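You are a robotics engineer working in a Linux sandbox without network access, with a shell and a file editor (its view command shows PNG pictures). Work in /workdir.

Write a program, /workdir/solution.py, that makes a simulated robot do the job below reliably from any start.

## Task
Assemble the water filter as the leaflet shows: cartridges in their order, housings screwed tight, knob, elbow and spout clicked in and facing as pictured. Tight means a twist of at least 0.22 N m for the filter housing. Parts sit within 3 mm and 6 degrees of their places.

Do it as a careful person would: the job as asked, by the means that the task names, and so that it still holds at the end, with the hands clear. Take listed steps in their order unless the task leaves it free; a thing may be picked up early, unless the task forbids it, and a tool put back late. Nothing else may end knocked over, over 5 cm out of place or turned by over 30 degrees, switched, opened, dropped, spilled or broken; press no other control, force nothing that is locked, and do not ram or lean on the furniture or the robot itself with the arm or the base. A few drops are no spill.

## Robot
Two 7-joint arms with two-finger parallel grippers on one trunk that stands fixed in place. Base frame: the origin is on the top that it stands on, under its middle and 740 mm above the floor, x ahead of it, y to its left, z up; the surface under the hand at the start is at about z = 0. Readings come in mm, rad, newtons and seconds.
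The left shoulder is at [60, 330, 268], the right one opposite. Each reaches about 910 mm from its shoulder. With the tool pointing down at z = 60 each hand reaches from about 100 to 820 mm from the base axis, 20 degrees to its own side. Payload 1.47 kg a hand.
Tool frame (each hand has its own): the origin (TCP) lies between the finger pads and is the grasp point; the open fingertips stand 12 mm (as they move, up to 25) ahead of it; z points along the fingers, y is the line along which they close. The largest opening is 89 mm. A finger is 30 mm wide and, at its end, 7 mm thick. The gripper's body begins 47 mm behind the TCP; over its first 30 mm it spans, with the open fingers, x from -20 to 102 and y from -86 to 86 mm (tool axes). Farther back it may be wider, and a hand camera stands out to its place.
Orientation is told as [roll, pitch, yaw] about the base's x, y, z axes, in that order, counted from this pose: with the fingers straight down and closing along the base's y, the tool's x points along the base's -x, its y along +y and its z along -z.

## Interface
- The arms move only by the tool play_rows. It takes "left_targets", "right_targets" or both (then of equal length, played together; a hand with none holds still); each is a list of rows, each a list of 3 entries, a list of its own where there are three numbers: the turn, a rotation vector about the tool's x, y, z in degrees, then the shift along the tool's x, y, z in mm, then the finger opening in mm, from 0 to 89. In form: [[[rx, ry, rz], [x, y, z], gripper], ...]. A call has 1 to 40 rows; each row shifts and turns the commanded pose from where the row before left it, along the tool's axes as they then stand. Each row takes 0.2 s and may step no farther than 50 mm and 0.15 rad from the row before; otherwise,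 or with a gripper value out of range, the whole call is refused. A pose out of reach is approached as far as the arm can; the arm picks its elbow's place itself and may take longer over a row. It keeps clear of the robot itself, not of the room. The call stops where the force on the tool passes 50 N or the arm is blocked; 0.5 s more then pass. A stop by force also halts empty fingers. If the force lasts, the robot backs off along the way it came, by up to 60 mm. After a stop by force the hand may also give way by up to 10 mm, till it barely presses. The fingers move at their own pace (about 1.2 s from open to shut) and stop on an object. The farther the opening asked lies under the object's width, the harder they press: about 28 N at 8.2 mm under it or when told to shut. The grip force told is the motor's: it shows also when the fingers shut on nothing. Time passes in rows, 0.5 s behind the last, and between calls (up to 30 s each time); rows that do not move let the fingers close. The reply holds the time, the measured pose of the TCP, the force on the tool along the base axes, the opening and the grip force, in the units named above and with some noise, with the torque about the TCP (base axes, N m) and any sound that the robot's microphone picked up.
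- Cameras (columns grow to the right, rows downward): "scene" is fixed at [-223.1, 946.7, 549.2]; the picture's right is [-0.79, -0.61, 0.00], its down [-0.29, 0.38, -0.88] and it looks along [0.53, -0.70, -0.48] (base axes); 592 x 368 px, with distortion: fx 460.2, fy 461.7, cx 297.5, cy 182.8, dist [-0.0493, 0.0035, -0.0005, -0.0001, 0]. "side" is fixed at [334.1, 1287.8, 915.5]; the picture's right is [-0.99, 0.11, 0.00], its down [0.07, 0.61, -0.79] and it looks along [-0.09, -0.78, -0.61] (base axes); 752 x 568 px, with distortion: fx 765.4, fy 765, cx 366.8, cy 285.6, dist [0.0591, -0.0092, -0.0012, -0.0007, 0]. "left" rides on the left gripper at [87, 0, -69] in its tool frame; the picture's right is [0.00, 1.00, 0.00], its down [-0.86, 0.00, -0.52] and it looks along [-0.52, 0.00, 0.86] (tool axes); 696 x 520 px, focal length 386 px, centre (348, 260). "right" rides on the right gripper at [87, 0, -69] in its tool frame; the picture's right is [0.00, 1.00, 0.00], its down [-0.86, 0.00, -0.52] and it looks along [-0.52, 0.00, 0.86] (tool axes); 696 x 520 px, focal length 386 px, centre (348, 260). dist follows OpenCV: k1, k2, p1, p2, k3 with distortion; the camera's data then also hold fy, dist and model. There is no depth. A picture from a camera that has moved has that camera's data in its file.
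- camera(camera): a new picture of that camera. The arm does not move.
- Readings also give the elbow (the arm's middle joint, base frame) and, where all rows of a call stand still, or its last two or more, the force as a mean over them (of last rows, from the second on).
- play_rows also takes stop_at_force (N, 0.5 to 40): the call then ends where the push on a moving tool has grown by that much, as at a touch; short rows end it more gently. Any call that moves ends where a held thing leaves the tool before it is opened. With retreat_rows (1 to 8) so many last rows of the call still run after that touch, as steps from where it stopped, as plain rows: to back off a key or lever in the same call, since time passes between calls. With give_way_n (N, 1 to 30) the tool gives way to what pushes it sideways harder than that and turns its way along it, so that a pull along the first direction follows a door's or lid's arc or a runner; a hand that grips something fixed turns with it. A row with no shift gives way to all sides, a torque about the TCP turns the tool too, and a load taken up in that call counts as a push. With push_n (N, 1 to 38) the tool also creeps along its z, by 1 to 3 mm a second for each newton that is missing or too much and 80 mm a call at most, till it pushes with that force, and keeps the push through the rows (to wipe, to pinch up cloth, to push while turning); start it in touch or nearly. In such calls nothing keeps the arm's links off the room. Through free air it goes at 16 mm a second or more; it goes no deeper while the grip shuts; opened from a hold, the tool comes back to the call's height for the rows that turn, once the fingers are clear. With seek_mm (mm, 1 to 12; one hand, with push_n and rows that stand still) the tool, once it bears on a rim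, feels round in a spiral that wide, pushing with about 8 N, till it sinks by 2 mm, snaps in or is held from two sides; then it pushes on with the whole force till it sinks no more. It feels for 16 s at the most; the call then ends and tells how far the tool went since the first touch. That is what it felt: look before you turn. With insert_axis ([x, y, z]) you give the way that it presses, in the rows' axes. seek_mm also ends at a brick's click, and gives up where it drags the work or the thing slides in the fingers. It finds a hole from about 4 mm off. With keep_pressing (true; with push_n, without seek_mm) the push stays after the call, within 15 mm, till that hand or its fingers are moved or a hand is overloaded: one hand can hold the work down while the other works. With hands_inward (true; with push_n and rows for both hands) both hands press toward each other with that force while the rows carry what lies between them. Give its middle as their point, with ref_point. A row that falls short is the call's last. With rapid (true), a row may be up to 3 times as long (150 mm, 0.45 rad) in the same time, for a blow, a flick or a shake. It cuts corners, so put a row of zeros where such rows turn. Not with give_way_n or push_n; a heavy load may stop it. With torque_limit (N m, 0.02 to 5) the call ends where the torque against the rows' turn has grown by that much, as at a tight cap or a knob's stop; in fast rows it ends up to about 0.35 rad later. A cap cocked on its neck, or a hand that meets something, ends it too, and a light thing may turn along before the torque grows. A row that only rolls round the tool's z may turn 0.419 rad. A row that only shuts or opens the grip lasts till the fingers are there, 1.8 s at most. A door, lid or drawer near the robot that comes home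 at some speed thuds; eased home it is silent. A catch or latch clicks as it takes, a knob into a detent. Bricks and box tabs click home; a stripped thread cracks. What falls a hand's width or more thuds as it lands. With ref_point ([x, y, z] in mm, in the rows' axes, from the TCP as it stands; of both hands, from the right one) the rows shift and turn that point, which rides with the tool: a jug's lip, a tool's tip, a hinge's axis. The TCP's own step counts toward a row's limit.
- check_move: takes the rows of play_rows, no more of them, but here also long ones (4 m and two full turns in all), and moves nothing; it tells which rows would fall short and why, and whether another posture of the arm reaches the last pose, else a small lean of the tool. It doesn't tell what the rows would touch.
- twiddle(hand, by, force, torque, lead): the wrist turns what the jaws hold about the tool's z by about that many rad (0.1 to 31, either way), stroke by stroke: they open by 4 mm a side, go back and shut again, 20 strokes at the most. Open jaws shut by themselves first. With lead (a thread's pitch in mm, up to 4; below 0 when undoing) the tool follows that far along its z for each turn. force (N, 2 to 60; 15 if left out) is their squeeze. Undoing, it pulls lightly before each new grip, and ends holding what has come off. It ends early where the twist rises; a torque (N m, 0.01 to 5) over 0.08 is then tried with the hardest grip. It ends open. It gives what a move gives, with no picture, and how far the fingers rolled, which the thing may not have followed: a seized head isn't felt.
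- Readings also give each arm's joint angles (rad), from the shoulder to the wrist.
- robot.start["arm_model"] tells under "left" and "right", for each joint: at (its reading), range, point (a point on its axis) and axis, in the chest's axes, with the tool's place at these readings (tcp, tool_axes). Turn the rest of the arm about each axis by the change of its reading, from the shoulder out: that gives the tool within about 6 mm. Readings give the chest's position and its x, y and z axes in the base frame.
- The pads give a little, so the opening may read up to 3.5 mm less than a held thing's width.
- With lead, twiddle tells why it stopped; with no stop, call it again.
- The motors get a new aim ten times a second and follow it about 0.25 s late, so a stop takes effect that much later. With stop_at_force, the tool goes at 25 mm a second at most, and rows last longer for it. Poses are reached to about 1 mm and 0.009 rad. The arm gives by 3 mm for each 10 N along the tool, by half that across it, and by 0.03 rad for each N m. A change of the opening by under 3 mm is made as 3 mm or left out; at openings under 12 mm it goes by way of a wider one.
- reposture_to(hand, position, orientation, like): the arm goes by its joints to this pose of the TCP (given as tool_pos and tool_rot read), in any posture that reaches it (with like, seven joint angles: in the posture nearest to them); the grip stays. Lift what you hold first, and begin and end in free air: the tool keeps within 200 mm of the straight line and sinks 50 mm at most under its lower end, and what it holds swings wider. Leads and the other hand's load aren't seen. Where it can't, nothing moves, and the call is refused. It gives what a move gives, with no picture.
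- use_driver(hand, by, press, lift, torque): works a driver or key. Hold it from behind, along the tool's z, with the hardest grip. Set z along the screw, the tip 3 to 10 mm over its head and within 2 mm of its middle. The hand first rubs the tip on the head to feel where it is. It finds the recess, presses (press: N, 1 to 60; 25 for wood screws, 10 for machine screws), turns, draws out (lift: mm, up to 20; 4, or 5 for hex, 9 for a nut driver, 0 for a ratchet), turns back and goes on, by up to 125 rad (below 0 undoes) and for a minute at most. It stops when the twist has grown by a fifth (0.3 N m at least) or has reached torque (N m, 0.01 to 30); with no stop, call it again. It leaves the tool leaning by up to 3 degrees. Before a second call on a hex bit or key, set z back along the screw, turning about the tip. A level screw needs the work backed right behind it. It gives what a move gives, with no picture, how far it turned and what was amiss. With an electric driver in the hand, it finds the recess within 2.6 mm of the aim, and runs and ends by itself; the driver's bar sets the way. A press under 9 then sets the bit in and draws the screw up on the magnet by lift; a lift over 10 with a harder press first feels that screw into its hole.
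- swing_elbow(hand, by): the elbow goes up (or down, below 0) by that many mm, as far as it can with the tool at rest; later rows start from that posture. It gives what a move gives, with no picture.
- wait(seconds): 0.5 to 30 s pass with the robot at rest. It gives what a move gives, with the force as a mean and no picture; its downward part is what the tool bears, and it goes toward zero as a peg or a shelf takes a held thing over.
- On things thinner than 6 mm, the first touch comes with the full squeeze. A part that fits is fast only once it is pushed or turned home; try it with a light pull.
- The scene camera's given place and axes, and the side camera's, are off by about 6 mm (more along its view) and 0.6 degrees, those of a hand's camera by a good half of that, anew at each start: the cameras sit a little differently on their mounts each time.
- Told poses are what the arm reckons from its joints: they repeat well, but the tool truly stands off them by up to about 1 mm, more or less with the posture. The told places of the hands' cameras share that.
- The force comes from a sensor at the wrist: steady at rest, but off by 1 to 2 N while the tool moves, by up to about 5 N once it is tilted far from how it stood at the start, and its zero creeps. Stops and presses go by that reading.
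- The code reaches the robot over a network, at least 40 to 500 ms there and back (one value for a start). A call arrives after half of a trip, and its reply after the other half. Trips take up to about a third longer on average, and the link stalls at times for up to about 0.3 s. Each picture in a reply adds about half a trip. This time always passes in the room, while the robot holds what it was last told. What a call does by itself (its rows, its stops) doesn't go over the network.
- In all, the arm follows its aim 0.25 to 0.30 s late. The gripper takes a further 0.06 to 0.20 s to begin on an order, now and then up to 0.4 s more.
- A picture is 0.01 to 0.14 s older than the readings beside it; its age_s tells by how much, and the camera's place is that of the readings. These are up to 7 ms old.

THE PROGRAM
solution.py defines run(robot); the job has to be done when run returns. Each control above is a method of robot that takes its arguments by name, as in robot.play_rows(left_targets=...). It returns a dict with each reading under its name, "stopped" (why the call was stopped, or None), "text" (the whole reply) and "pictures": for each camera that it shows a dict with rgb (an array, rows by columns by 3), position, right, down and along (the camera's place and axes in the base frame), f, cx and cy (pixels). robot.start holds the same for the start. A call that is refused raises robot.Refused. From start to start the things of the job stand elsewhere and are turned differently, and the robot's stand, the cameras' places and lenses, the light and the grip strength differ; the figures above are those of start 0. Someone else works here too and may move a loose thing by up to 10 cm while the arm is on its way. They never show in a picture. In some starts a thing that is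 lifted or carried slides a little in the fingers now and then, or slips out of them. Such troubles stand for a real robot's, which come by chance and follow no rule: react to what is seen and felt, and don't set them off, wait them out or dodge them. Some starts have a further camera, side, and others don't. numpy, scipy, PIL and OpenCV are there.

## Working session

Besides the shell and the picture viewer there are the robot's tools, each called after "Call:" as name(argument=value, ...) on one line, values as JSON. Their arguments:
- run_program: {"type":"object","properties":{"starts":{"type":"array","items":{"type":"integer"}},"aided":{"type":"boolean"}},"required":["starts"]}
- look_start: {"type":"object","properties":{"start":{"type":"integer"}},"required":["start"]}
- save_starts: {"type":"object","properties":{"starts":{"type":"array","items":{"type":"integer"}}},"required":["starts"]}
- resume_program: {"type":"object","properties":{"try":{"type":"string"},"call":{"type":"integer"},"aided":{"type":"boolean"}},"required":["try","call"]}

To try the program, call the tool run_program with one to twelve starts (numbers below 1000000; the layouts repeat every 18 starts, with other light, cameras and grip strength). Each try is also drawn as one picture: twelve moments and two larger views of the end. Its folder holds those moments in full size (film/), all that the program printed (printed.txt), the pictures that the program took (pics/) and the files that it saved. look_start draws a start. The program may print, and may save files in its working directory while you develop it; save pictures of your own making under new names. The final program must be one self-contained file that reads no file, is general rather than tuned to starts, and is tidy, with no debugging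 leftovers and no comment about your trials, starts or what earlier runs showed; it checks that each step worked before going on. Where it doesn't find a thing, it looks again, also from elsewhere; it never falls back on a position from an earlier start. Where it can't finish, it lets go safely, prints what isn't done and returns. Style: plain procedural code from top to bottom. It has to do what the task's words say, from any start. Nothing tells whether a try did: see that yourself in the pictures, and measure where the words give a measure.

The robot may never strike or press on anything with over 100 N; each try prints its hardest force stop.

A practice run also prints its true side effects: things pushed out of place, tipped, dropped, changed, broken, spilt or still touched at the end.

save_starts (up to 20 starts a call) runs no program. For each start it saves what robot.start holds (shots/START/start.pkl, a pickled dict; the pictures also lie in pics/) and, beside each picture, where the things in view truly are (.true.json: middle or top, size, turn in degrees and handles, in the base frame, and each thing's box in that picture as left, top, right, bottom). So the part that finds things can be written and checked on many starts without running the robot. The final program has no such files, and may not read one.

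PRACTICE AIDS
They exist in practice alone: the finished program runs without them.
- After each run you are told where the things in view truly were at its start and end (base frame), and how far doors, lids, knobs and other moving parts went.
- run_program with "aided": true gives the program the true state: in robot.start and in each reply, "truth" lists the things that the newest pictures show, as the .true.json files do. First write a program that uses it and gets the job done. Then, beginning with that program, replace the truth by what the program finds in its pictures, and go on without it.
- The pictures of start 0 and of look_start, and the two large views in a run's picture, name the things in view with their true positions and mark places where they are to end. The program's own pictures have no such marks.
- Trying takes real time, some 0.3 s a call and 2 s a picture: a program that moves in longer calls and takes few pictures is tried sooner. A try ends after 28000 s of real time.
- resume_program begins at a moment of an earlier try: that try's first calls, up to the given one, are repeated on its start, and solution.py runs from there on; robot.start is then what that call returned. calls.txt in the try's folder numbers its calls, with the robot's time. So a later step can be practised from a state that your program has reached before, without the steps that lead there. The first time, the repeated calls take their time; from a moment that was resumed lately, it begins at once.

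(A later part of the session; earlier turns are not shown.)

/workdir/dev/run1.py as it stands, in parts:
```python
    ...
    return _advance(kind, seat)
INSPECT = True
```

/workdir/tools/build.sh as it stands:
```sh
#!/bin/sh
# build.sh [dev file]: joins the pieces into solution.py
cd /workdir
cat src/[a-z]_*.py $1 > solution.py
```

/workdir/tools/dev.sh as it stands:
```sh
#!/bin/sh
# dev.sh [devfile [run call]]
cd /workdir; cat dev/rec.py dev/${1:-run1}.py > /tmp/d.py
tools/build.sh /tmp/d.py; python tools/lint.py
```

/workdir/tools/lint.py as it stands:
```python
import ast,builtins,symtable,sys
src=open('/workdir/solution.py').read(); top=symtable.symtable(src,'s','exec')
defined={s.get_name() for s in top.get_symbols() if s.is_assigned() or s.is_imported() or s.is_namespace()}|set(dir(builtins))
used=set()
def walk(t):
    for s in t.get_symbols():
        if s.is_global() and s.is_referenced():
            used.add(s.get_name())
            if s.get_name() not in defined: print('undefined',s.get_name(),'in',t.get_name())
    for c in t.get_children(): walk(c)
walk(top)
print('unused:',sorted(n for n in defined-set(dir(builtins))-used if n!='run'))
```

```bash
cd /workdir && cat src/j_work*; cat dev/rec.py; cat tools/ed.py tools/tr.sh tools/lg.sh
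```

```text
# ---------------------------------------------------------------- taking and leaving parts

# For each part, heights over its seat: where it may first touch, and where it rests before it is pressed, screwed or
# dropped home; and how far the hand may lean as it puts the part there.
CARTRIDGE_FIT = (27, 0, 45)
FITS = {"ring": (21, 19, 0), "white cartridge": CARTRIDGE_FIT, "black cartridge": CARTRIDGE_FIT,
        "orange cartridge": CARTRIDGE_FIT, "cap": (7, 0, 30), "housing": (87, 10, 0), "knob": (11, 1.5, 15),
        "cup": (6, 0, 30), "elbow": (14.5, 1.5, 15), "spout": (15, 1, 15)}
# Where to feel for a hole, along the camera's view and across it. A picture tells less along the view.
FEELERS = sorted(([0.95 * (i + j % 2 / 2), 0.8 * j, 0] for i, j in product(range(-5, 6), repeat=2)),
                 key=lambda off: np.hypot(off[0], 1.4 * off[1]))
THREAD_PITCH = 3
TIGHT = 0.33


def tilt_between(T, other):
    return np.degrees(np.arccos(np.clip(T[:3, 2] @ other[:3, 2], -1, 1)))


def look_again(part, views):
    """Brings a loose part's pose up to date from close pictures, or marks it as lost."""
    kind, was, others = part["kind"], part["pose"], other_solids(part)
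    askew = 3 < tilt_between(was, np.eye(4)) % 90 < 87
    T, sure, _ = confirm(views, kind, was, [3, 3, 2, 4, 4, 5] if askew else [3, 3, 0.5, 0.7, 0.7, 5], others)
    note("look_again", kind, sure, apply(T - was, middle(kind)), tilt_between(T, was))
    if sure < 0.5:
        here = centre_of(part)[:2]
        found = find(views, kind, here - 130, here + 130, others, 1, [was])
        if found and found[0][0] > max(sure + 0.1, 0.42):
            sure, T = found[0]
            part["pose"] = T
            raise Trouble(f"the {kind} has moved")
    if sure < 0.3:
        lose(part, centre_of(part))
        raise Trouble(f"the {kind} is not where it was")
    part["pose"] = T


def check_load(hand):
    part = bot["held"][hand]
    if part and opening(hand) < bot["grip"][hand] + 2.2:
        bot["held"][hand] = None
        lose(part, tool_pose(hand)[:3, 3])
        raise Trouble(f"the {part['kind']} slipped out of the {hand} hand")


def twist(hand, by, torque):
    """Turns a housing along its thread by so many rad. Tells whether the twist rose to this torque (N m)."""
    bot["reading"] = bot["robot"].twiddle(hand=hand, by=by, force=20, torque=torque, lead=float(np.sign(by)) * THREAD_PITCH)
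    bot["grip"][hand] = opening(hand)
    note("  twiddle", tool_pose(hand)[:3, 3], " ".join(bot["reading"]["text"].split("\n")[-3:]).split("]]")[-1])
    return "rose to the torque" in bot["reading"]["text"]


def take(part, plan):
    """Looks at the part from just above it, comes down round it, grips it and lifts it clear."""
    hand, kind, width = plan["hand"], part["kind"], plan["width"]
    _, q, way, part["pose"] = plan["take"]
    if not bring(hand, q, way[0]):
        raise Trouble(f"the {hand} arm has no clear way to the {kind}")
    set_grip(hand, wide_for(kind, width))
    look_again(part, [snap(hand)])
    back, tool, lifted = way_at(kind, part["pose"], plan["in_hand"], way[2][2, 3] - way[1][2, 3])
    if tool_gap([back, (back + tool) / 2, tool], hand_balls(wide_for(kind, width)), part) < -1:
        raise Trouble(f"there is no room round the {kind}")
    move(hand, back)
    near = tool + (back - tool) * 0.06
    blocked = move(hand, near, 5, touch=5)
    if not blocked and kind == "ring":
        move(hand, shifted(tool, -2.5 * Z), 0.8, touch=2)
    elif blocked or move(hand, tool, 2, touch=4) and np.linalg.norm((tool_pose(hand) - tool)[:3, 3]) > 2.5:
        move(hand, back)
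        raise Trouble(f"the fingers met something on their way to the {kind}")
    set_grip(hand, width - 10 if width > 22 else 0)
    note("grip", kind, opening(hand), (tool_pose(hand) - tool)[:3, 3])
    if abs(opening(hand) - width + 0.7) > 3:
        set_grip(hand, wide_for(kind, width))
        move(hand, back)
        raise Trouble(f"the fingers did not close on the {kind}")
    in_hand = shifted(plan["in_hand"], (inverse(tool_pose(hand)) @ tool)[:3, 3] * [1, 0, 1])
    part.update(home=plan["take"], pose=None, in_hand=in_hand, width=width)
    bot["held"][hand] = part
    if part.pop("threaded", False):
        twist(hand, -26, 0.6)
        set_grip(hand, width - 10)
    nudge(hand, 18 * Z, 5)
    move(hand, lifted, 15)
    check_load(hand)


def measure_load(hand, view):
    """Finds how the part sits in the hand, for it may have slid or tipped between the fingers. Tells whether it shows."""
    part = bot["held"][hand]
    pinch = view["tool"] @ pose(None, (fingertip(part["width"]) - (2.4 if part["kind"] == "ring" else 8)) * Z)
    was = view["tool"] @ part["in_hand"]
    T, sure, _ = confirm([view], part["kind"], was, [1, 0.4, 0.4, 0.5, 0.6, 1], about=pinch, widths=(2, 1, 0.6, 0.4))
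    first = sure
    slips = [(Y, tip, drop) for tip, drop in product((0, 9, -9, 18, -18, 27, -27, 36, -36), (0, 5, 10, 15))]
    if part["kind"] == "ring":
        slips = [(axis, side * tip, 0) for tip, axis, side in product(range(0, 90, 9), (X, Y), (1, -1))]
    for axis, tip, drop in slips:
        start = shifted(pinch @ pose(spin(axis, tip)) @ inverse(pinch) @ was, -drop * Z)
        other, other_sure, _ = confirm([view], part["kind"], start, [3, 0.5, 3, 1.5, 6, 2], about=pinch, widths=(4, 2, 1, 0.6, 0.4))
        if other_sure > max(sure, first + 0.07):
            T, sure = other, other_sure
        if sure > 0.55:
            break
    change = inverse(pinch) @ T @ inverse(was) @ pinch
    note("in hand", part["kind"], first, sure, change[:3, 3], np.degrees(Rotation.from_matrix(change[:3, :3]).as_rotvec()))
    if sure > 0.3:
        part["in_hand"] = inverse(view["tool"]) @ T
    return sure > 0.3


def tool_for(hand, T):
    """The tool's pose that brings the held part into this pose. A round part may be turned in any way about its axis."""
    part = bot["held"][hand]
    tool = T @ inverse(part["in_hand"])
    if part["kind"] not in FACING and abs(T[2, 2]) > 0.9:
        tool = pose(spin(Z, heading(tool_pose(hand)[:3, 1]) - heading(tool[:3, 1])), T[:3, 3]) @ pose(None, -T[:3, 3]) @ tool
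    return tool


def has_room(hand, tool):
    part = bot["held"][hand]
    return (tool_gap([tool], hand_balls(loose_for(part["kind"], part["width"])), part) > -2
            and follow(hand, joints(hand), tool, -0.1)[1][0])


def carry(hand, leg):
    if not bring(hand, leg[1], leg[2][0]):
        raise Trouble(f"the {hand} arm has no clear way with the {bot['held'][hand]['kind']}")
    check_load(hand)


def let_go(hand, T):
    """Opens the fingers round a part that now rests in this pose, and draws back."""
    part = bot["held"][hand]
    set_grip(hand, loose_for(part["kind"], part["width"]))
    part["pose"], bot["held"][hand] = T, None
    play(hand, still(2))
    back = unit(0.6 * Z - tool_pose(hand)[:3, 2])
    nudge(hand, 30 * back, 6)
    nudge(hand, 90 * back)


def put_down(hand, leg):
    """Sets the held part down on the table, or back where it came from, feeling for the touch."""
    part, (_, _, way, T) = bot["held"][hand], leg
    carry(hand, leg)
    measure_load(hand, snap(hand))
    tool = tool_for(hand, T)
    if not has_room(hand, tool):
        tool = way[1]
    move(hand, pose(tool[:3, :3], [*tool[:2, 3], tool_pose(hand)[2, 3]]))
    if part["kind"] in FACING and T[2, 2] > 0.9:
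        if move(hand, shifted(tool, 20 * Z), 5, touch=5) or not feel_in(hand, tool, 18, 3):
            raise Trouble(f"the {part['kind']} does not go back")
    elif not move(hand, shifted(tool, 8 * Z), 5, touch=4):
        move(hand, shifted(tool, -12 * Z), 1, touch=2.5)
    check_load(hand)
    note("put down", part["kind"], (tool_pose(hand) - tool)[:3, 3])
    let_go(hand, tool_pose(hand) @ part["in_hand"])


def hover(hand, tool):
    """Moves to a pose nearby, and again while the held part misses its place."""
    for attempt in range(3):
        move(hand, tool, 3)
        if np.linalg.norm(((tool_pose(hand) - tool) @ bot["held"][hand]["in_hand"])[:2, 3]) < 0.3:
            break


def feel_in(hand, tool, height, slack):
    """Lowers the held part from this height over the pose till it rests. At a rim it feels round, and on where it sinks."""
    view = spin(Z, heading(tool[:3, :3] @ CAMERA[:3, 2]))
    centre, deepest, number = np.zeros(3), np.inf, 0
    for attempt in range(32):
        off = centre + view @ FEELERS[number]
        hover(hand, shifted(tool, off + height * Z))
        note("  over", (tool_pose(hand) - shifted(tool, off + height * Z))[:3, 3])
        move(hand, shifted(tool, off - 4 * Z), 1.2, touch=3)
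        check_load(hand)
        left = tool_pose(hand)[2, 3] - tool[2, 3]
        note("  felt", attempt, off, left, (tool_pose(hand) - tool)[:3, 3])
        if left < slack:
            return True
        if left < deepest - 0.6:
            centre, deepest, number = (tool_pose(hand) - tool)[:3, 3] * [1, 1, 0], left, 0
        height, number = left + 3, number + 1
    return False


def put_on_base(hand, leg):
    """Carries the held part over its place, aims by a picture of both, and lowers it till it rests. Gives its pose."""
    part, base = bot["held"][hand], world["base"]
    kind, (entry, rest, _) = part["kind"], FITS[part["kind"]]
    on_base = inverse(base["pose"]) @ leg[3]
    carry(hand, leg)
    for height in (entry - rest + 12, entry - rest + 3):
        view = snap(hand)
        check_load(hand)
        if not measure_load(hand, view):
            raise Trouble(f"it does not show how the {kind} sits in the hand")
        refit_base([view])
        T = base["pose"] @ on_base
        if kind == "cap":
            T = pose(T[:3, :3], cartridge_top([view], T) - 6.4 * Z)
        tool = tool_for(hand, T)
        note("aim", kind, (T - leg[3])[:3, 3], (tool - leg[2][1])[:3, 3])
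        if not has_room(hand, tool):
            raise Trouble(f"the {kind} has slid too far in the fingers")
        move(hand, pose(tool[:3, :3], [*tool[:2, 3], max(tool_pose(hand)[2, 3], tool[2, 3] + height)]))
        if move(hand, shifted(tool, height * Z), 5, touch=4):
            raise Trouble(f"the {kind} met something over its place")
    if not feel_in(hand, tool, height, 2.5):
        raise Trouble(f"the {kind} does not go in")
    if kind == "ring":
        hover(hand, pose(tool[:3, :3], [*tool[:2, 3], tool_pose(hand)[2, 3] + 1]))
    return T


def cartridge_top(views, T):
    """The middle of the top of the cartridge under this pose."""
    part = min((part for part in world["parts"] if "cartridge" in part["kind"] and part["seat"] is not None),
               key=lambda part: np.linalg.norm((part["pose"] - T)[:2, 3]))
    others = other_solids(part) + held_solids()
    fit, sure, _ = confirm(views, part["kind"], part["pose"], [0.4, 0.4, 0.3, 1, 1, 0.1], others, part["pose"], (2, 1, 0.6, 0.4))
    note("cartridge top", sure, apply(fit - part["pose"], 85.4 * Z))
    return apply(fit if sure > 0.25 else part["pose"], 85.4 * Z)


def click_in(hand, tool):
    """Presses the held part straight down, harder and harder, till it clicks or a light pull shows that it is fast."""
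    for force in (17, 23, 30):
        play(hand, still(4), push_n=force, insert_axis=(-tool_pose(hand)[2, :3]).tolist())
        note("  press", force, (tool_pose(hand) - tool)[:3, 3], bot["reading"][hand + "_ft_force"], heard("snap", "click"))
        if heard("snap", "click"):
            return
    move(hand, tool, 1)
    if not nudge(hand, 8 * Z, 1, touch=4):
        raise Trouble(f"the {bot['held'][hand]['kind']} does not click in")
    move(hand, tool, 1)


def screw_on(hand, seat):
    """Takes a new grip on the housing, square to its neck, and turns it. Tells whether it came tight."""
    bot["held"][hand]["threaded"] = True
    set_grip(hand, 62)
    height = seat[2, 3] + FITS["housing"][1] + 70 + fingertip(51)
    move(hand, pose(tool_turn(heading(-tool_pose(hand)[:3, 0])), [*seat[:2, 3], height]), 3)
    return any(twist(hand, 22, TIGHT) for attempt in range(3))


def sighted_at(part, T, views):
    """The pose near this one in which the pictures show the part, or None. A ring may have caught on the rim of its neck."""
    kind, others = part["kind"], other_solids(part)
    if kind == "ring":
        poses = [T] + [T @ pose(spin(Z, yaw)) @ pose(spin(Y, -19), -24 * X) @ pose(None, 25 * X) for yaw in range(0, 360, 20)]
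        shares = [paint_share(views, SHAPES[kind], option, others) - 0.1 * (option is T) for option in poses]
        note("ring?", len(views), shares[0], max(shares[1:]))
        return poses[np.argmax(shares)] if max(shares) > 0.33 else None
    fit, sure, _ = confirm(views, kind, T, [1, 1, 2, 2, 2, 4], others, widths=(3, 1.5, 0.8, 0.5))
    note("seated?", kind, len(views), sure, apply(fit - T, middle(kind)), tilt_between(fit, T), heading((T[:3, :3].T @ fit[:3, 0])))
    return fit if sure > {"knob": 0.25, "cup": 0.48}.get(kind, 0.35) else None


def is_seated(part, seat, views, leeway=1):
    """Whether the pictures show the part in this pose on the base. Its pose becomes what they show."""
    T = world["base"]["pose"] @ seat
    fit = part["pose"] = sighted_at(part, T, views)
    if fit is None:
        return False
    off = np.linalg.norm(apply(fit - T, middle(part["kind"])))
    turned = abs(heading(T[:3, :3].T @ fit[:3, 0])) if part["kind"] in FACING else 0
    if off < 2.3 * leeway and max(tilt_between(fit, T), turned) < 4.5 * leeway:
        part["pose"] = T
    return part["pose"] is T


def check_seat(part, views):
    """Makes sure that a fitted part is home, by these pictures and, in doubt, by more from round about."""
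    seat = part["seat"]
    if is_seated(part, seat, views):
        return
    place = apply(world["base"]["pose"] @ seat, middle(part["kind"]))
    part["pose"] = world["base"]["pose"] @ seat
    views = close_views(place)
    refit_base(views)
    if not is_seated(part, seat, views, 3 if part["kind"] in CLICKING else 1.15):
        part["seat"] = None
        if part["pose"] is None:
            lose(part, place)
        raise Trouble(f"the {part['kind']} is not home")


def finger_work(ways, gap, part):
    """Brings an empty hand with this opening to the start of the best of these ways. Gives hand and way, or None."""
    for hand in sorted(HANDS, key=is_parked):
        found = reach(hand, ways, hand_balls(gap), part)
        if found and bring(hand, found[1], ways[found[2]][0]):
            set_grip(hand, gap)
            return hand, ways[found[2]]
    return None


def press_ring(part, seat):
    """Pushes down a ring that has caught on the rim of its neck, with a finger on either side of the neck."""
    tools = [pose(tool_turn(heading(part["pose"][:3, 0]) + yaw), apply(world["base"]["pose"] @ seat, (6 + fingertip(45)) * Z))
             for yaw in (90, -90, 70, -70, 110, -110)]
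    found = finger_work([[shifted(tool, 110 * Z), tool] for tool in tools], 50, part)
    if found:
        hand, (above, tool) = found
        set_grip(hand, 45)
        move(hand, shifted(tool, 22 * Z))
        move(hand, shifted(tool, 22 * Z))
        t = move(hand, tool, 1.5, touch=12)
        note("pressed", t, (tool_pose(hand) - tool)[:3, 3], np.array(bot["reading"][hand + "_ft_force"]))
        set_grip(hand, 55)
        move(hand, above, 10)
        check_fitting(hand, part, seat)
    return bool(found)


def check_fitting(hand, part, seat):
    set_grip(hand, 89)
    part["seat"] = seat
    views = [snap(hand)]
    refit_base(views)
    check_seat(part, views)


def draw_ring(part, by):
    """Draws a ring that no hand can take so far along its rack or over the table, with shut fingers inside it."""
    way, ways = unit(by), []
    for yaw, lean in product(range(-60, 61, 15), (20, -20, 35, -35, 50, -50)):
        turn = tool_turn(heading(way) + yaw + 180 * (lean < 0), lean)
        tool = pose(turn, part["pose"][:3, 3] + 10 * way + 1.5 * Z - turn @ [-15 * np.sign(lean), 0, fingertip(0)])
        ways.append([shifted(tool, 120 * unit(0.6 * Z - turn[:, 2])), tool, shifted(tool, by + 8 * way), shifted(tool, by + 100 * Z)])
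    found = finger_work(ways, 0, part)
    if found:
        hand, (back, *poses) = found
        was = part["pose"]
        look_again(part, [snap(hand)])
        inside, drawn, above = (shifted(tool, (part["pose"] - was)[:3, 3]) for tool in poses)
        move(hand, inside + (back - inside) * 0.1, 5, touch=4)
        if move(hand, inside, 1.2, touch=2.5):
            nudge(hand, 1.2 * Z)
        note("drawing", (tool_pose(hand) - inside)[:3, 3])
        nudge(hand, (drawn - inside)[:3, 3], 4, touch=5)
        note("drawn", (tool_pose(hand) - drawn)[:3, 3])
        part["pose"] = shifted(part["pose"], ((tool_pose(hand) - inside)[:3, 3] - 8 * way) * [1, 1, 0])
        nudge(hand, -3 * way + 10 * Z, 3)
        move(hand, above)
    return bool(found)


# ================================================================ dev only
import pickle, time, sys
np.set_printoptions(precision=1, suppress=True, linewidth=200)
LOG = {"views": [], "truth": []}
_snap = snap
class Spy:
    def __init__(s, r): s.r = r; s.n = 0; s.start = r.start; s.Refused = r.Refused; s.truth = r.start.get("truth", [])
    def __getattr__(s, k):
        f = getattr(s.r, k)
        def g(**kw):
            try: out = f(**kw)
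            except s.r.Refused as e:
                if k != 'reposture_to': print('  REFUSED', k, str(e)[:200])
                raise
            s.n += 1
            if k == 'camera': s.truth = out.get("truth", [])
            return out
        return g
def snap(hand):
    v = _snap(hand)
    v["call"] = bot["robot"].n
    LOG["views"].append({**{k: x for k, x in v.items() if k != "rgb"}, "truth": bot["robot"].truth, "tag": LOG.get("tag")})
    pickle.dump(LOG, open("log.pkl", "wb"))
    return v
def sub(f,a,b,n=1):
    f='/workdir/src/'+f+'.py'; s=open(f).read(); assert s.count(a)==n,(f,a,s.count(a)); open(f,'w').write(s.replace(a,b))
def between(f,a,b,new):
    f='/workdir/src/'+f+'.py'; s=open(f).read(); i=s.index(a); j=s.index(b,i) if b else len(s); open(f,'w').write(s[:i]+new+s[j:])
#!/bin/sh
# tr.sh run-prefix: trouble lines of each run, with the last call number
for d in /workdir/runs/$1*; do echo "== $(basename $d)"; grep -v '^ *$' $d/printed.txt | awk '{ if ($1 ~ /^#[0-9]+$/) n=$1; else printf "%s %s | ", n, substr($0,1,'${W:-70}') } END {print ""}'; done
#!/bin/sh
# lg.sh run from to [grep -v pattern]
grep -v '^ *$' /workdir/runs/$1/printed.txt | awk -v a=$2 -v b=$3 '{ if ($1 ~ /^#[0-9]+$/) n=substr($1,2)+0; if (n>=a && n<=b) print }' | grep -Ev "${4:-found|  over}" | sed 's/^\(#[0-9]*\) t[0-9]*/\1/' | cut -c1-${W:-190}
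```

```bash
cd /workdir && sed -i 's/^INSPECT = True/INSPECT = False/' dev/run1.py && tools/dev.sh
```

```text
unused: ['time']
```

Call:
run_program(starts=[72,73,75,76,77,78,81,82,85,86,88,89], aided=true)

```text
start 72: the program ran to its end; ended at 1673 s after 737 calls; force stops 0; side effects: none; picture: runs/033_start72/film.png
truly, at the start (base frame, mm): filter base middle [245.0, 195.0, 29.0], turned -90.0 degrees; sealing ring middle [87.0, 475.0, 13.0], turned 89.0 degrees; sediment cartridge middle [324.0, 412.0, 43.0], turned 39.0 degrees; cartridge cap middle [412.0, 352.0, 6.0], turned 79.0 degrees; sealing ring middle [170.0, 474.0, 13.0], turned 89.0 degrees; carbon cartridge middle [420.0, 600.0, 43.0], turned -13.0 degrees; cartridge cap middle [135.0, 229.0, 6.0], turned -2.0 degrees; sealing ring middle [253.0, 473.0, 13.0], turned 89.0 degrees; mineral cartridge middle [16.0, 472.0, 43.0], turned 65.0 degrees; cartridge cap middle [387.0, 287.0, 6.0], turned -178.0 degrees; drip cup middle [366.0, 12.0, 10.0], turned 165.0 degrees; filter housing middle [416.0, 146.0, 26.0], turned 124.0 degrees; filter housing middle [488.0, -121.0, 26.0], turned -112.0 degrees; filter housing middle [71.0, -108.0, 26.0], turned -42.0 degrees; filter spout middle [327.0, -146.0, 88.0], turned -94.0 degrees; inlet elbow middle [354.0, 134.0, 8.0], turned 112.0 degrees
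truly, at the end (base frame, mm): filter base middle [244.0, 196.0, 29.0], turned -90.0 degrees; sealing ring middle [264.0, 133.0, 34.0], turned -15.0 degrees; sediment cartridge middle [264.0, 297.0, 75.0], turned 10.0 degrees; cartridge cap middle [264.0, 214.0, 117.0], turned 94.0 degrees; sealing ring middle [264.0, 214.0, 34.0], turned 0.0 degrees; carbon cartridge middle [264.0, 215.0, 75.0], turned -72.0 degrees; cartridge cap middle [266.0, 133.0, 117.0], turned -173.0 degrees; sealing ring middle [264.0, 296.0, 34.0], turned 45.0 degrees; mineral cartridge middle [265.0, 132.0, 75.0], turned 50.0 degrees; cartridge cap middle [263.0, 296.0, 117.0], turned -178.0 degrees; drip cup middle [381.0, -10.0, 10.0], turned 146.0 degrees; filter housing middle [264.0, 214.0, 86.0], turned 79.0 degrees; filter housing middle [263.0, 296.0, 86.0], turned 95.0 degrees; filter housing middle [396.0, 329.0, 26.0], turned 0.0 degrees; filter spout middle [327.0, -146.0, 88.0], turned -94.0 degrees; inlet elbow middle [339.0, 116.0, 8.0], turned 124.0 degrees

start 73: the program ran to its end; ended at 1540 s after 719 calls; force stops 0; side effects: none; picture: runs/033_start73/film.png
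truly, at the start (base frame, mm): filter base middle [302.0, 159.0, 29.0], turned -91.0 degrees; sealing ring middle [232.0, 531.0, 13.0], turned 87.0 degrees; sediment cartridge middle [414.0, 609.0, 43.0], turned -152.0 degrees; cartridge cap middle [275.0, 447.0, 6.0], turned 5.0 degrees; sealing ring middle [315.0, 527.0, 13.0], turned 87.0 degrees; carbon cartridge middle [109.0, 579.0, 43.0], turned 180.0 degrees; cartridge cap middle [418.0, 293.0, 6.0], turned 28.0 degrees; sealing ring middle [398.0, 523.0, 13.0], turned 87.0 degrees; mineral cartridge middle [510.0, 577.0, 43.0], turned 22.0 degrees; cartridge cap middle [440.0, 198.0, 6.0], turned 170.0 degrees; drip cup middle [451.0, 0.0, 10.0], turned -112.0 degrees; filter housing middle [147.0, 150.0, 26.0], turned -138.0 degrees; filter housing middle [182.0, -125.0, 26.0], turned 166.0 degrees; filter housing middle [460.0, 112.0, 26.0], turned -2.0 degrees; filter spout middle [379.0, -109.0, 88.0], turned -81.0 degrees; inlet elbow middle [149.0, 8.0, 8.0], turned 21.0 degrees
truly, at the end (base frame, mm): filter base middle [302.0, 160.0, 29.0], turned -91.0 degrees; sealing ring middle [321.0, 96.0, 34.0], turned -49.0 degrees; sediment cartridge middle [323.0, 260.0, 75.0], turned 163.0 degrees; cartridge cap middle [321.0, 96.0, 117.0], turned -56.0 degrees; sealing ring middle [323.0, 177.0, 34.0], turned 43.0 degrees; carbon cartridge middle [323.0, 178.0, 75.0], turned 90.0 degrees; cartridge cap middle [323.0, 260.0, 117.0], turned 74.0 degrees; sealing ring middle [324.0, 259.0, 34.0], turned 73.0 degrees; mineral cartridge middle [322.0, 96.0, 75.0], turned -54.0 degrees; cartridge cap middle [324.0, 178.0, 117.0], turned -161.0 degrees; drip cup middle [273.0, 23.0, 42.0], turned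 -97.0 degrees; filter housing middle [323.0, 178.0, 86.0], turned -88.0 degrees; filter housing middle [323.0, 260.0, 86.0], turned -13.0 degrees; filter housing middle [322.0, 96.0, 86.0], turned 58.0 degrees; filter spout middle [307.0, 23.0, 112.0], turned -92.0 degrees; inlet elbow middle [274.0, 321.0, 54.0], turned -91.0 degrees

start 75: the program ran to its end; ended at 1629 s after 717 calls; force stops 0; side effects: none; picture: runs/033_start75/film.png
truly, at the start (base frame, mm): filter base middle [308.0, 50.0, 29.0], turned -93.0 degrees; sealing ring middle [286.0, 349.0, 13.0], turned 100.0 degrees; sediment cartridge middle [191.0, 109.0, 43.0], turned 131.0 degrees; cartridge cap middle [466.0, 277.0, 6.0], turned 158.0 degrees; sealing ring middle [368.0, 364.0, 13.0], turned 100.0 degrees; carbon cartridge middle [570.0, 323.0, 43.0], turned 116.0 degrees; cartridge cap middle [148.0, 219.0, 6.0], turned -50.0 degrees; sealing ring middle [450.0, 378.0, 13.0], turned 100.0 degrees; mineral cartridge middle [190.0, 371.0, 43.0], turned -171.0 degrees; cartridge cap middle [169.0, 5.0, 6.0], turned 105.0 degrees; drip cup middle [196.0, -85.0, 10.0], turned 101.0 degrees; filter housing middle [311.0, -200.0, 26.0], turned -44.0 degrees; filter housing middle [496.0, -269.0, 26.0], turned -79.0 degrees; filter housing middle [468.0, -41.0, 26.0], turned 47.0 degrees; filter spout middle [300.0, -313.0, 88.0], turned -93.0 degrees; inlet elbow middle [380.0, -162.0, 8.0], turned -103.0 degrees
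truly, at the end (base frame, mm): filter base middle [308.0, 50.0, 29.0], turned -93.0 degrees; sealing ring middle [324.0, -15.0, 34.0], turned -85.0 degrees; sediment cartridge middle [334.0, 149.0, 75.0], turned 158.0 degrees; cartridge cap middle [334.0, 149.0, 117.0], turned 110.0 degrees; sealing ring middle [329.0, 66.0, 34.0], turned 41.0 degrees; carbon cartridge middle [329.0, 66.0, 75.0], turned 38.0 degrees; cartridge cap middle [324.0, -16.0, 117.0], turned -49.0 degrees; sealing ring middle [333.0, 149.0, 34.0], turned 66.0 degrees; mineral cartridge middle [325.0, -15.0, 75.0], turned 98.0 degrees; cartridge cap middle [329.0, 66.0, 117.0], turned 84.0 degrees; drip cup middle [272.0, -86.0, 42.0], turned 115.0 degrees; filter housing middle [334.0, 149.0, 86.0], turned 74.0 degrees; filter housing middle [329.0, 67.0, 86.0], turned 92.0 degrees; filter housing middle [324.0, -15.0, 86.0], turned -131.0 degrees; filter spout middle [306.0, -88.0, 112.0], turned -93.0 degrees; inlet elbow middle [287.0, 212.0, 54.0], turned -93.0 degrees

start 76: the program ran to its end; ended at 2029 s after 1053 calls; force stops 0; side effects: none; picture: runs/033_start76/film.png
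truly, at the start (base frame, mm): filter base middle [271.0, -71.0, 29.0], turned -93.0 degrees; sealing ring middle [210.0, 187.0, 13.0], turned 93.0 degrees; sediment cartridge middle [497.0, 265.0, 43.0], turned -51.0 degrees; cartridge cap middle [385.0, 281.0, 6.0], turned 173.0 degrees; sealing ring middle [292.0, 192.0, 13.0], turned 93.0 degrees; carbon cartridge middle [146.0, 44.0, 43.0], turned 162.0 degrees; cartridge cap middle [463.0, 168.0, 6.0], turned -142.0 degrees; sealing ring middle [375.0, 197.0, 13.0], turned 93.0 degrees; mineral cartridge middle [127.0, 134.0, 43.0], turned -131.0 degrees; cartridge cap middle [261.0, -334.0, 6.0], turned -40.0 degrees; drip cup middle [137.0, -77.0, 10.0], turned -127.0 degrees; filter housing middle [40.0, -209.0, 26.0], turned 34.0 degrees; filter housing middle [423.0, -94.0, 26.0], turned -25.0 degrees; filter housing middle [349.0, -350.0, 26.0], turned 91.0 degrees; filter spout middle [288.0, -453.0, 88.0], turned -94.0 degrees; inlet elbow middle [421.0, -244.0, 8.0], turned -36.0 degrees
truly, at the end (base frame, mm): filter base middle [270.0, -72.0, 29.0], turned -94.0 degrees; sealing ring middle [285.0, -137.0, 34.0], turned -33.0 degrees; sediment cartridge middle [296.0, 26.0, 75.0], turned -85.0 degrees; cartridge cap middle [296.0, 25.0, 117.0], turned 124.0 degrees; sealing ring middle [290.0, -57.0, 34.0], turned 61.0 degrees; carbon cartridge middle [291.0, -56.0, 75.0], turned 126.0 degrees; cartridge cap middle [291.0, -56.0, 117.0], turned -113.0 degrees; sealing ring middle [297.0, 26.0, 34.0], turned 102.0 degrees; mineral cartridge middle [286.0, -137.0, 75.0], turned -119.0 degrees; cartridge cap middle [286.0, -137.0, 117.0], turned -59.0 degrees; drip cup middle [233.0, -208.0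, 42.0], turned -122.0 degrees; filter housing middle [291.0, -55.0, 86.0], turned 59.0 degrees; filter housing middle [286.0, -137.0, 86.0], turned 77.0 degrees; filter housing middle [296.0, 26.0, 86.0], turned 96.0 degrees; filter spout middle [267.0, -210.0, 112.0], turned -93.0 degrees; inlet elbow middle [251.0, 90.0, 54.0], turned -95.0 degrees

start 77: the program ran to its end; ended at 352 s after 219 calls; force stops 0; side effects: none; picture: runs/033_start77/film.png
truly, at the start (base frame, mm): filter base middle [284.0, 208.0, 29.0], turned -89.0 degrees; sealing ring middle [185.0, 480.0, 13.0], turned 82.0 degrees; sediment cartridge middle [161.0, 248.0, 43.0], turned 72.0 degrees; cartridge cap middle [400.0, 76.0, 6.0], turned 146.0 degrees; sealing ring middle [268.0, 469.0, 13.0], turned 82.0 degrees; carbon cartridge middle [535.0, 460.0, 43.0], turned 158.0 degrees; cartridge cap middle [440.0, 247.0, 6.0], turned 2.0 degrees; sealing ring middle [350.0, 458.0, 13.0], turned 82.0 degrees; mineral cartridge middle [403.0, 354.0, 43.0], turned 16.0 degrees; cartridge cap middle [474.0, 349.0, 6.0], turned -158.0 degrees; drip cup middle [474.0, 180.0, 10.0], turned 54.0 degrees; filter housing middle [448.0, -21.0, 26.0], turned 88.0 degrees; filter housing middle [342.0, -13.0, 50.0], turned 81.0 degrees; filter housing middle [137.0, 54.0, 26.0], turned 77.0 degrees; filter spout middle [395.0, -131.0, 88.0], turned -83.0 degrees; inlet elbow middle [194.0, -126.0, 8.0], turned 61.0 degrees
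truly, at the end (base frame, mm): filter base middle [284.0, 208.0, 29.0], turned -89.0 degrees; sealing ring middle [305.0, 225.0, 34.0], turned -36.0 degrees; sediment cartridge middle [161.0, 248.0, 43.0], turned 72.0 degrees; cartridge cap middle [558.0, -123.0, 6.0], turned 145.0 degrees; sealing ring middle [293.0, 444.0, 11.0], turned 56.0 degrees; carbon cartridge middle [535.0, 460.0, 43.0], turned 158.0 degrees; cartridge cap middle [440.0, 247.0, 6.0], turned 2.0 degrees; sealing ring middle [302.0, 308.0, 34.0], turned 147.0 degrees; mineral cartridge middle [418.0, 597.0, 43.0], turned 61.0 degrees; cartridge cap middle [474.0, 349.0, 6.0], turned -158.0 degrees; drip cup middle [474.0, 180.0, 10.0], turned 54.0 degrees; filter housing middle [448.0, -21.0, 26.0], turned 88.0 degrees; filter housing middle [342.0, -13.0, 50.0], turned 81.0 degrees; filter housing middle [137.0, 54.0, 26.0], turned 77.0 degrees; filter spout middle [395.0, -131.0, 88.0], turned -83.0 degrees; inlet elbow middle [194.0, -126.0, 8.0], turned 61.0 degrees

start 78: the program ran to its end; ended at 2197 s after 946 calls; force stops 1, the hardest at 50 N; side effects: none; picture: runs/033_start78/film.png
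truly, at the start (base frame, mm): filter base middle [322.0, 6.0, 29.0], turned -93.0 degrees; sealing ring middle [156.0, 374.0, 13.0], turned 84.0 degrees; sediment cartridge middle [40.0, 162.0, 43.0], turned -22.0 degrees; cartridge cap middle [429.0, 325.0, 6.0], turned 21.0 degrees; sealing ring middle [238.0, 365.0, 13.0], turned 84.0 degrees; carbon cartridge middle [401.0, 460.0, 43.0], turned 155.0 degrees; cartridge cap middle [195.0, 230.0, 6.0], turned 51.0 degrees; sealing ring middle [321.0, 356.0, 13.0], turned 84.0 degrees; mineral cartridge middle [468.0, 175.0, 43.0], turned 99.0 degrees; cartridge cap middle [485.0, 60.0, 6.0], turned 27.0 degrees; drip cup middle [101.0, -70.0, 10.0], turned 43.0 degrees; filter housing middle [539.0, -237.0, 26.0], turned 88.0 degrees; filter housing middle [170.0, 104.0, 26.0], turned -98.0 degrees; filter housing middle [480.0, -49.0, 26.0], turned -86.0 degrees; filter spout middle [359.0, -281.0, 88.0], turned -98.0 degrees; inlet elbow middle [181.0, -88.0, 8.0], turned -26.0 degrees
truly, at the end (base frame, mm): filter base middle [321.0, 5.0, 29.0], turned -93.0 degrees; sealing ring middle [337.0, -61.0, 34.0], turned -85.0 degrees; sediment cartridge middle [346.0, 103.0, 75.0], turned -52.0 degrees; cartridge cap middle [347.0, 104.0, 117.0], turned -159.0 degrees; sealing ring middle [342.0, 22.0, 34.0], turned -104.0 degrees; carbon cartridge middle [342.0, 21.0, 75.0], turned 91.0 degrees; cartridge cap middle [337.0, -60.0, 117.0], turned 19.0 degrees; sealing ring middle [346.0, 104.0, 34.0], turned 5.0 degrees; mineral cartridge middle [337.0, -61.0, 75.0], turned 66.0 degrees; cartridge cap middle [341.0, 22.0, 117.0], turned 113.0 degrees; drip cup middle [285.0, -131.0, 42.0], turned -80.0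 degrees; filter housing middle [342.0, 22.0, 86.0], turned 114.0 degrees; filter housing middle [347.0, 103.0, 86.0], turned -66.0 degrees; filter housing middle [337.0, -60.0, 86.0], turned 162.0 degrees; filter spout middle [319.0, -134.0, 112.0], turned -93.0 degrees; inlet elbow middle [300.0, 167.0, 54.0], turned -94.0 degrees

start 81: the program ran to its end; ended at 1462 s after 673 calls; force stops 0; side effects: none; picture: runs/033_start81/film.png
truly, at the start (base frame, mm): filter base middle [314.0, 138.0, 29.0], turned -87.0 degrees; sealing ring middle [286.0, 482.0, 13.0], turned 81.0 degrees; sediment cartridge middle [435.0, 314.0, 43.0], turned 175.0 degrees; cartridge cap middle [127.0, 247.0, 6.0], turned -166.0 degrees; sealing ring middle [368.0, 469.0, 13.0], turned 81.0 degrees; carbon cartridge middle [485.0, 288.0, 43.0], turned -86.0 degrees; cartridge cap middle [217.0, 370.0, 6.0], turned 114.0 degrees; sealing ring middle [450.0, 456.0, 13.0], turned 81.0 degrees; mineral cartridge middle [179.0, 571.0, 43.0], turned 58.0 degrees; cartridge cap middle [455.0, 382.0, 6.0], turned -53.0 degrees; drip cup middle [470.0, 17.0, 10.0], turned -164.0 degrees; filter housing middle [277.0, -93.0, 50.0], turned 100.0 degrees; filter housing middle [139.0, -18.0, 26.0], turned 32.0 degrees; filter housing middle [490.0, -120.0, 26.0], turned 6.0 degrees; filter spout middle [363.0, -170.0, 88.0], turned -91.0 degrees; inlet elbow middle [270.0, -237.0, 8.0], turned 91.0 degrees
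truly, at the end (base frame, mm): filter base middle [313.0, 139.0, 29.0], turned -86.0 degrees; sealing ring middle [337.0, 77.0, 34.0], turned -55.0 degrees; sediment cartridge middle [326.0, 240.0, 75.0], turned 165.0 degrees; cartridge cap middle [337.0, 77.0, 117.0], turned -133.0 degrees; sealing ring middle [326.0, 239.0, 34.0], turned 46.0 degrees; carbon cartridge middle [331.0, 158.0, 75.0], turned -12.0 degrees; cartridge cap middle [331.0, 158.0, 117.0], turned 43.0 degrees; sealing ring middle [333.0, 159.0, 34.0], turned -3.0 degrees; mineral cartridge middle [337.0, 77.0, 75.0], turned -34.0 degrees; cartridge cap middle [326.0, 240.0, 117.0], turned -40.0 degrees; drip cup middle [294.0, -1.0, 42.0], turned -145.0 degrees; filter housing middle [326.0, 240.0, 86.0], turned 100.0 degrees; filter housing middle [332.0, 158.0, 86.0], turned -109.0 degrees; filter housing middle [337.0, 76.0, 86.0], turned 61.0 degrees; filter spout middle [328.0, 2.0, 112.0], turned -88.0 degrees; inlet elbow middle [273.0, 297.0, 54.0], turned -86.0 degrees

start 82: the program ran to its end; ended at 1826 s after 880 calls; force stops 0; side effects: none; picture: runs/033_start82/film.png
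truly, at the start (base frame, mm): filter base middle [312.0, 169.0, 29.0], turned -92.0 degrees; sealing ring middle [281.0, 432.0, 13.0], turned 74.0 degrees; sediment cartridge middle [533.0, 526.0, 43.0], turned -157.0 degrees; cartridge cap middle [458.0, 226.0, 6.0], turned -105.0 degrees; sealing ring middle [361.0, 410.0, 13.0], turned 74.0 degrees; carbon cartridge middle [159.0, 344.0, 43.0], turned -61.0 degrees; cartridge cap middle [116.0, 167.0, 6.0], turned 21.0 degrees; sealing ring middle [441.0, 387.0, 13.0], turned 74.0 degrees; mineral cartridge middle [190.0, 412.0, 43.0], turned 135.0 degrees; cartridge cap middle [151.0, 51.0, 6.0], turned 0.0 degrees; drip cup middle [483.0, -120.0, 10.0], turned 12.0 degrees; filter housing middle [431.0, 86.0, 26.0], turned 76.0 degrees; filter housing middle [572.0, -178.0, 26.0], turned -108.0 degrees; filter housing middle [147.0, -134.0, 26.0], turned 20.0 degrees; filter spout middle [373.0, -177.0, 88.0], turned -90.0 degrees; inlet elbow middle [152.0, 44.0, 19.0], turned -162.0 degrees
truly, at the end (base frame, mm): filter base middle [311.0, 169.0, 29.0], turned -92.0 degrees; sealing ring middle [328.0, 104.0, 34.0], turned -92.0 degrees; sediment cartridge middle [334.0, 268.0, 75.0], turned -98.0 degrees; cartridge cap middle [334.0, 268.0, 117.0], turned 29.0 degrees; sealing ring middle [334.0, 267.0, 34.0], turned 40.0 degrees; carbon cartridge middle [332.0, 186.0, 75.0], turned -107.0 degrees; cartridge cap middle [333.0, 186.0, 117.0], turned 95.0 degrees; sealing ring middle [333.0, 186.0, 34.0], turned 75.0 degrees; mineral cartridge middle [330.0, 104.0, 75.0], turned 75.0 degrees; cartridge cap middle [330.0, 105.0, 117.0], turned 14.0 degrees; drip cup middle [280.0, 32.0, 42.0], turned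 56.0 degrees; filter housing middle [332.0, 186.0, 86.0], turned -144.0 degrees; filter housing middle [330.0, 104.0, 86.0], turned 163.0 degrees; filter housing middle [334.0, 268.0, 86.0], turned 166.0 degrees; filter spout middle [314.0, 32.0, 112.0], turned -93.0 degrees; inlet elbow middle [286.0, 330.0, 54.0], turned -92.0 degrees

start 85: the program ran to its end; ended at 435 s after 291 calls; force stops 0; side effects: none; picture: runs/033_start85/film.png
truly, at the start (base frame, mm): filter base middle [245.0, 95.0, 29.0], turned -90.0 degrees; sealing ring middle [161.0, 383.0, 13.0], turned 101.0 degrees; sediment cartridge middle [65.0, 112.0, 43.0], turned 18.0 degrees; cartridge cap middle [414.0, 385.0, 6.0], turned 102.0 degrees; sealing ring middle [242.0, 398.0, 13.0], turned 101.0 degrees; carbon cartridge middle [355.0, 0.0, 43.0], turned 152.0 degrees; cartridge cap middle [387.0, 315.0, 6.0], turned -128.0 degrees; sealing ring middle [324.0, 414.0, 13.0], turned 101.0 degrees; mineral cartridge middle [449.0, 225.0, 43.0], turned 32.0 degrees; cartridge cap middle [375.0, -93.0, 6.0], turned 45.0 degrees; drip cup middle [124.0, -25.0, 10.0], turned 159.0 degrees; filter housing middle [61.0, -168.0, 26.0], turned -145.0 degrees; filter housing middle [414.0, 107.0, 26.0], turned -92.0 degrees; filter housing middle [413.0, -158.0, 26.0], turned -110.0 degrees; filter spout middle [293.0, -177.0, 88.0], turned -93.0 degrees; inlet elbow middle [410.0, 20.0, 8.0], turned -35.0 degrees
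truly, at the end (base frame, mm): filter base middle [245.0, 95.0, 29.0], turned -90.0 degrees; sealing ring middle [178.0, 404.0, 13.0], turned 68.0 degrees; sediment cartridge middle [65.0, 112.0, 43.0], turned 18.0 degrees; cartridge cap middle [414.0, 385.0, 6.0], turned 102.0 degrees; sealing ring middle [264.0, 113.0, 34.0], turned 34.0 degrees; carbon cartridge middle [536.0, -214.0, 43.0], turned 77.0 degrees; cartridge cap middle [387.0, 315.0, 6.0], turned -128.0 degrees; sealing ring middle [265.0, 194.0, 34.0], turned 97.0 degrees; mineral cartridge middle [449.0, 225.0, 43.0], turned 32.0 degrees; cartridge cap middle [375.0, -93.0, 6.0], turned 45.0 degrees; drip cup middle [124.0, -25.0, 10.0], turned 159.0 degrees; filter housing middle [61.0, -168.0, 26.0], turned -145.0 degrees; filter housing middle [414.0, 107.0, 26.0], turned -92.0 degrees; filter housing middle [413.0, -158.0, 26.0], turned -110.0 degrees; filter spout middle [293.0, -177.0, 88.0], turned -93.0 degrees; inlet elbow middle [518.0, 486.0, 8.0], turned -75.0 degrees

start 86: the program ran to its end; ended at 986 s after 465 calls; force stops 0; side effects: none; picture: runs/033_start86/film.png
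truly, at the start (base frame, mm): filter base middle [295.0, -5.0, 29.0], turned -90.0 degrees; sealing ring middle [258.0, 283.0, 13.0], turned 92.0 degrees; sediment cartridge middle [406.0, 137.0, 43.0], turned -138.0 degrees; cartridge cap middle [359.0, 437.0, 6.0], turned -75.0 degrees; sealing ring middle [341.0, 285.0, 13.0], turned 92.0 degrees; carbon cartridge middle [155.0, -37.0, 43.0], turned 38.0 degrees; cartridge cap middle [439.0, 77.0, 6.0], turned 100.0 degrees; sealing ring middle [424.0, 288.0, 13.0], turned 92.0 degrees; mineral cartridge middle [98.0, 29.0, 43.0], turned -138.0 degrees; cartridge cap middle [430.0, 196.0, 6.0], turned 87.0 degrees; drip cup middle [475.0, -182.0, 10.0], turned 137.0 degrees; filter housing middle [243.0, -238.0, 26.0], turned 10.0 degrees; filter housing middle [463.0, -62.0, 26.0], turned 98.0 degrees; filter housing middle [380.0, -232.0, 26.0], turned 66.0 degrees; filter spout middle [351.0, -353.0, 88.0], turned -91.0 degrees; inlet elbow middle [512.0, -275.0, 8.0], turned -24.0 degrees
truly, at the end (base frame, mm): filter base middle [295.0, -5.0, 29.0], turned -90.0 degrees; sealing ring middle [314.0, 94.0, 34.0], turned -27.0 degrees; sediment cartridge middle [316.0, 95.0, 75.0], turned -154.0 degrees; sealing ring middle [315.0, 14.0, 34.0], turned 33.0 degrees; carbon cartridge middle [315.0, 13.0, 75.0], turned 53.0 degrees; cartridge cap middle [315.0, -69.0, 117.0], turned 70.0 degrees; sealing ring middle [314.0, -68.0, 34.0], turned 0.0 degrees; mineral cartridge middle [315.0, -69.0, 75.0], turned -78.0 degrees; cartridge cap middle [316.0, 95.0, 117.0], turned 55.0 degrees; drip cup middle [475.0, -182.0, 10.0], turned 137.0 degrees; filter housing middle [315.0, 13.0, 86.0], turned 97.0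 degrees; filter housing middle [315.0, 95.0, 86.0], turned -15.0 degrees; filter housing middle [380.0, -232.0, 26.0], turned 66.0 degrees; filter spout middle [351.0, -353.0, 88.0], turned -91.0 degrees; inlet elbow middle [512.0, -275.0, 8.0], turned -24.0 degrees; tap knob middle [107.0, -112.0, 10.0], turned 164.0 degrees

start 88: the program ran to its end; ended at 530 s after 314 calls; force stops 0; side effects: none; picture: runs/033_start88/film.png
truly, at the start (base frame, mm): filter base middle [259.0, -6.0, 29.0], turned -91.0 degrees; sealing ring middle [189.0, 343.0, 13.0], turned 85.0 degrees; sediment cartridge middle [42.0, 220.0, 43.0], turned 166.0 degrees; cartridge cap middle [116.0, 59.0, 6.0], turned 113.0 degrees; sealing ring middle [271.0, 335.0, 13.0], turned 85.0 degrees; carbon cartridge middle [413.0, 113.0, 43.0], turned 171.0 degrees; cartridge cap middle [375.0, 228.0, 6.0], turned 142.0 degrees; sealing ring middle [354.0, 328.0, 13.0], turned 85.0 degrees; mineral cartridge middle [373.0, -62.0, 43.0], turned -27.0 degrees; cartridge cap middle [110.0, 142.0, 6.0], turned 126.0 degrees; drip cup middle [309.0, -258.0, 10.0], turned -166.0 degrees; filter housing middle [226.0, -282.0, 26.0], turned 104.0 degrees; filter housing middle [127.0, -64.0, 26.0], turned -55.0 degrees; filter housing middle [424.0, -238.0, 26.0], turned -63.0 degrees; filter spout middle [415.0, -347.0, 88.0], turned -84.0 degrees; inlet elbow middle [95.0, -231.0, 8.0], turned 35.0 degrees
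truly, at the end (base frame, mm): filter base middle [259.0, -6.0, 29.0], turned -91.0 degrees; sealing ring middle [279.0, -71.0, 34.0], turned -90.0 degrees; sediment cartridge middle [42.0, 220.0, 43.0], turned 166.0 degrees; cartridge cap middle [116.0, 59.0, 6.0], turned 113.0 degrees; sealing ring middle [280.0, 12.0, 34.0], turned -32.0 degrees; carbon cartridge middle [279.0, 12.0, 75.0], turned -175.0 degrees; cartridge cap middle [375.0, 228.0, 6.0], turned 142.0 degrees; sealing ring middle [280.0, 95.0, 34.0], turned 35.0 degrees; mineral cartridge middle [279.0, -70.0, 75.0], turned -44.0 degrees; cartridge cap middle [110.0, 142.0, 6.0], turned 126.0 degrees; drip cup middle [309.0, -258.0, 10.0], turned -166.0 degrees; filter housing middle [226.0, -282.0, 26.0], turned 104.0 degrees; filter housing middle [127.0, -64.0, 26.0], turned -55.0 degrees; filter housing middle [424.0, -238.0, 26.0], turned -63.0 degrees; filter spout middle [415.0, -347.0, 88.0], turned -84.0 degrees; inlet elbow middle [95.0, -231.0, 8.0], turned 35.0 degrees

start 89: the program ran to its end; ended at 1476 s after 694 calls; force stops 0; side effects: none; picture: runs/033_start89/film.png
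truly, at the start (base frame, mm): filter base middle [295.0, 145.0, 29.0], turned -90.0 degrees; sealing ring middle [203.0, 513.0, 13.0], turned 83.0 degrees; sediment cartridge middle [261.0, 427.0, 43.0], turned -119.0 degrees; cartridge cap middle [414.0, 346.0, 6.0], turned 149.0 degrees; sealing ring middle [285.0, 503.0, 13.0], turned 83.0 degrees; carbon cartridge middle [408.0, 11.0, 43.0], turned -60.0 degrees; cartridge cap middle [452.0, 227.0, 6.0], turned -39.0 degrees; sealing ring middle [368.0, 492.0, 13.0], turned 83.0 degrees; mineral cartridge middle [482.0, 359.0, 43.0], turned -89.0 degrees; cartridge cap middle [434.0, 99.0, 6.0], turned -166.0 degrees; drip cup middle [425.0, -84.0, 10.0], turned -3.0 degrees; filter housing middle [308.0, -101.0, 26.0], turned -123.0 degrees; filter housing middle [98.0, -183.0, 26.0], turned -47.0 degrees; filter housing middle [112.0, 92.0, 26.0], turned 84.0 degrees; filter spout middle [399.0, -199.0, 88.0], turned -97.0 degrees; inlet elbow middle [482.0, 34.0, 8.0], turned -129.0 degrees
truly, at the end (base frame, mm): filter base middle [295.0, 145.0, 29.0], turned -90.0 degrees; sealing ring middle [314.0, 82.0, 34.0], turned -56.0 degrees; sediment cartridge middle [315.0, 245.0, 75.0], turned -135.0 degrees; cartridge cap middle [315.0, 246.0, 117.0], turned 134.0 degrees; sealing ring middle [314.0, 162.0, 34.0], turned 20.0 degrees; carbon cartridge middle [315.0, 163.0, 75.0], turned -45.0 degrees; cartridge cap middle [315.0, 163.0, 117.0], turned -84.0 degrees; sealing ring middle [314.0, 244.0, 34.0], turned 65.0 degrees; mineral cartridge middle [315.0, 82.0, 75.0], turned -134.0 degrees; cartridge cap middle [316.0, 82.0, 117.0], turned -166.0 degrees; drip cup middle [267.0, 6.0, 42.0],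 turned -33.0 degrees; filter housing middle [315.0, 245.0, 86.0], turned 72.0 degrees; filter housing middle [315.0, 81.0, 86.0], turned -20.0 degrees; filter housing middle [315.0, 163.0, 86.0], turned 68.0 degrees; filter spout middle [301.0, 6.0, 112.0], turned -89.0 degrees; inlet elbow middle [265.0, 306.0, 54.0], turned -89.0 degrees
```

```bash
cd /workdir && tools/tr.sh 033
```

```text
== 033_start72
#184 the ring is not home | #604 the housing does not come tight | #611 the housing has moved | #618 the housing slipped out of the left hand | #692 the housing has moved | #717 the housing has moved | #717 Not in place: housing, knob, cup, elbow, spout | 
== 033_start73
#718 The water filter is assembled. | 
== 033_start75
#715 The water filter is assembled. | 
== 033_start76
#273 the fingers did not close on the cap | #279 the cap has moved | #712 the elbow does not go in | #825 the spout has moved | #962 the spout does not go in | #1051 The water filter is assembled. | 
== 033_start77
#123 the left arm was stopped: stopped (left hand): the held thing left the | #123 the ring slipped out of the left hand | #214 no hand can get at the ring | #214 no hand can get at the ring | #214 no hand can get at the ring | #214 no hand can get at the ring | #214 Not in place: ring, white cartridge, black cartridge, orange cartridge | 
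== 033_start78
#147 the ring has moved | #656 the knob does not go in | #692 the knob does not click in | #943 The water filter is assembled. | 
== 033_start81
#672 The water filter is assembled. | 
== 033_start82
#151 the ring is not home | #748 the elbow does not go in | #864 The water filter is assembled. | 
== 033_start85
#189 it does not show how the ring sits in the hand | #207 the ring has moved | #252 no hand can get at the ring | #252 no hand can get at the ring | #252 no hand can get at the ring | #252 Not in place: ring, white cartridge, black cartridge, orange cartridge | 
== 033_start86
#325 there is no room round the housing | #358 the fingers did not close on the housing | #362 the housing has moved | #448 the fingers met something on their way to the housing | #457 the fingers met something on their way to the housing | #457 Not in place: housing, knob, cup, elbow, spout | 
== 033_start88
#283 no hand can get at the white cartridge | #283 no hand can get at the white cartridge | #283 no hand can get at the white cartridge | #283 no hand can get at the white cartridge | #283 no hand can get at the white cartridge | #283 Not in place: white cartridge, cap, cap, cap, housing, housing, housin | 
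== 033_start89
#691 The water filter is assembled. | 
```

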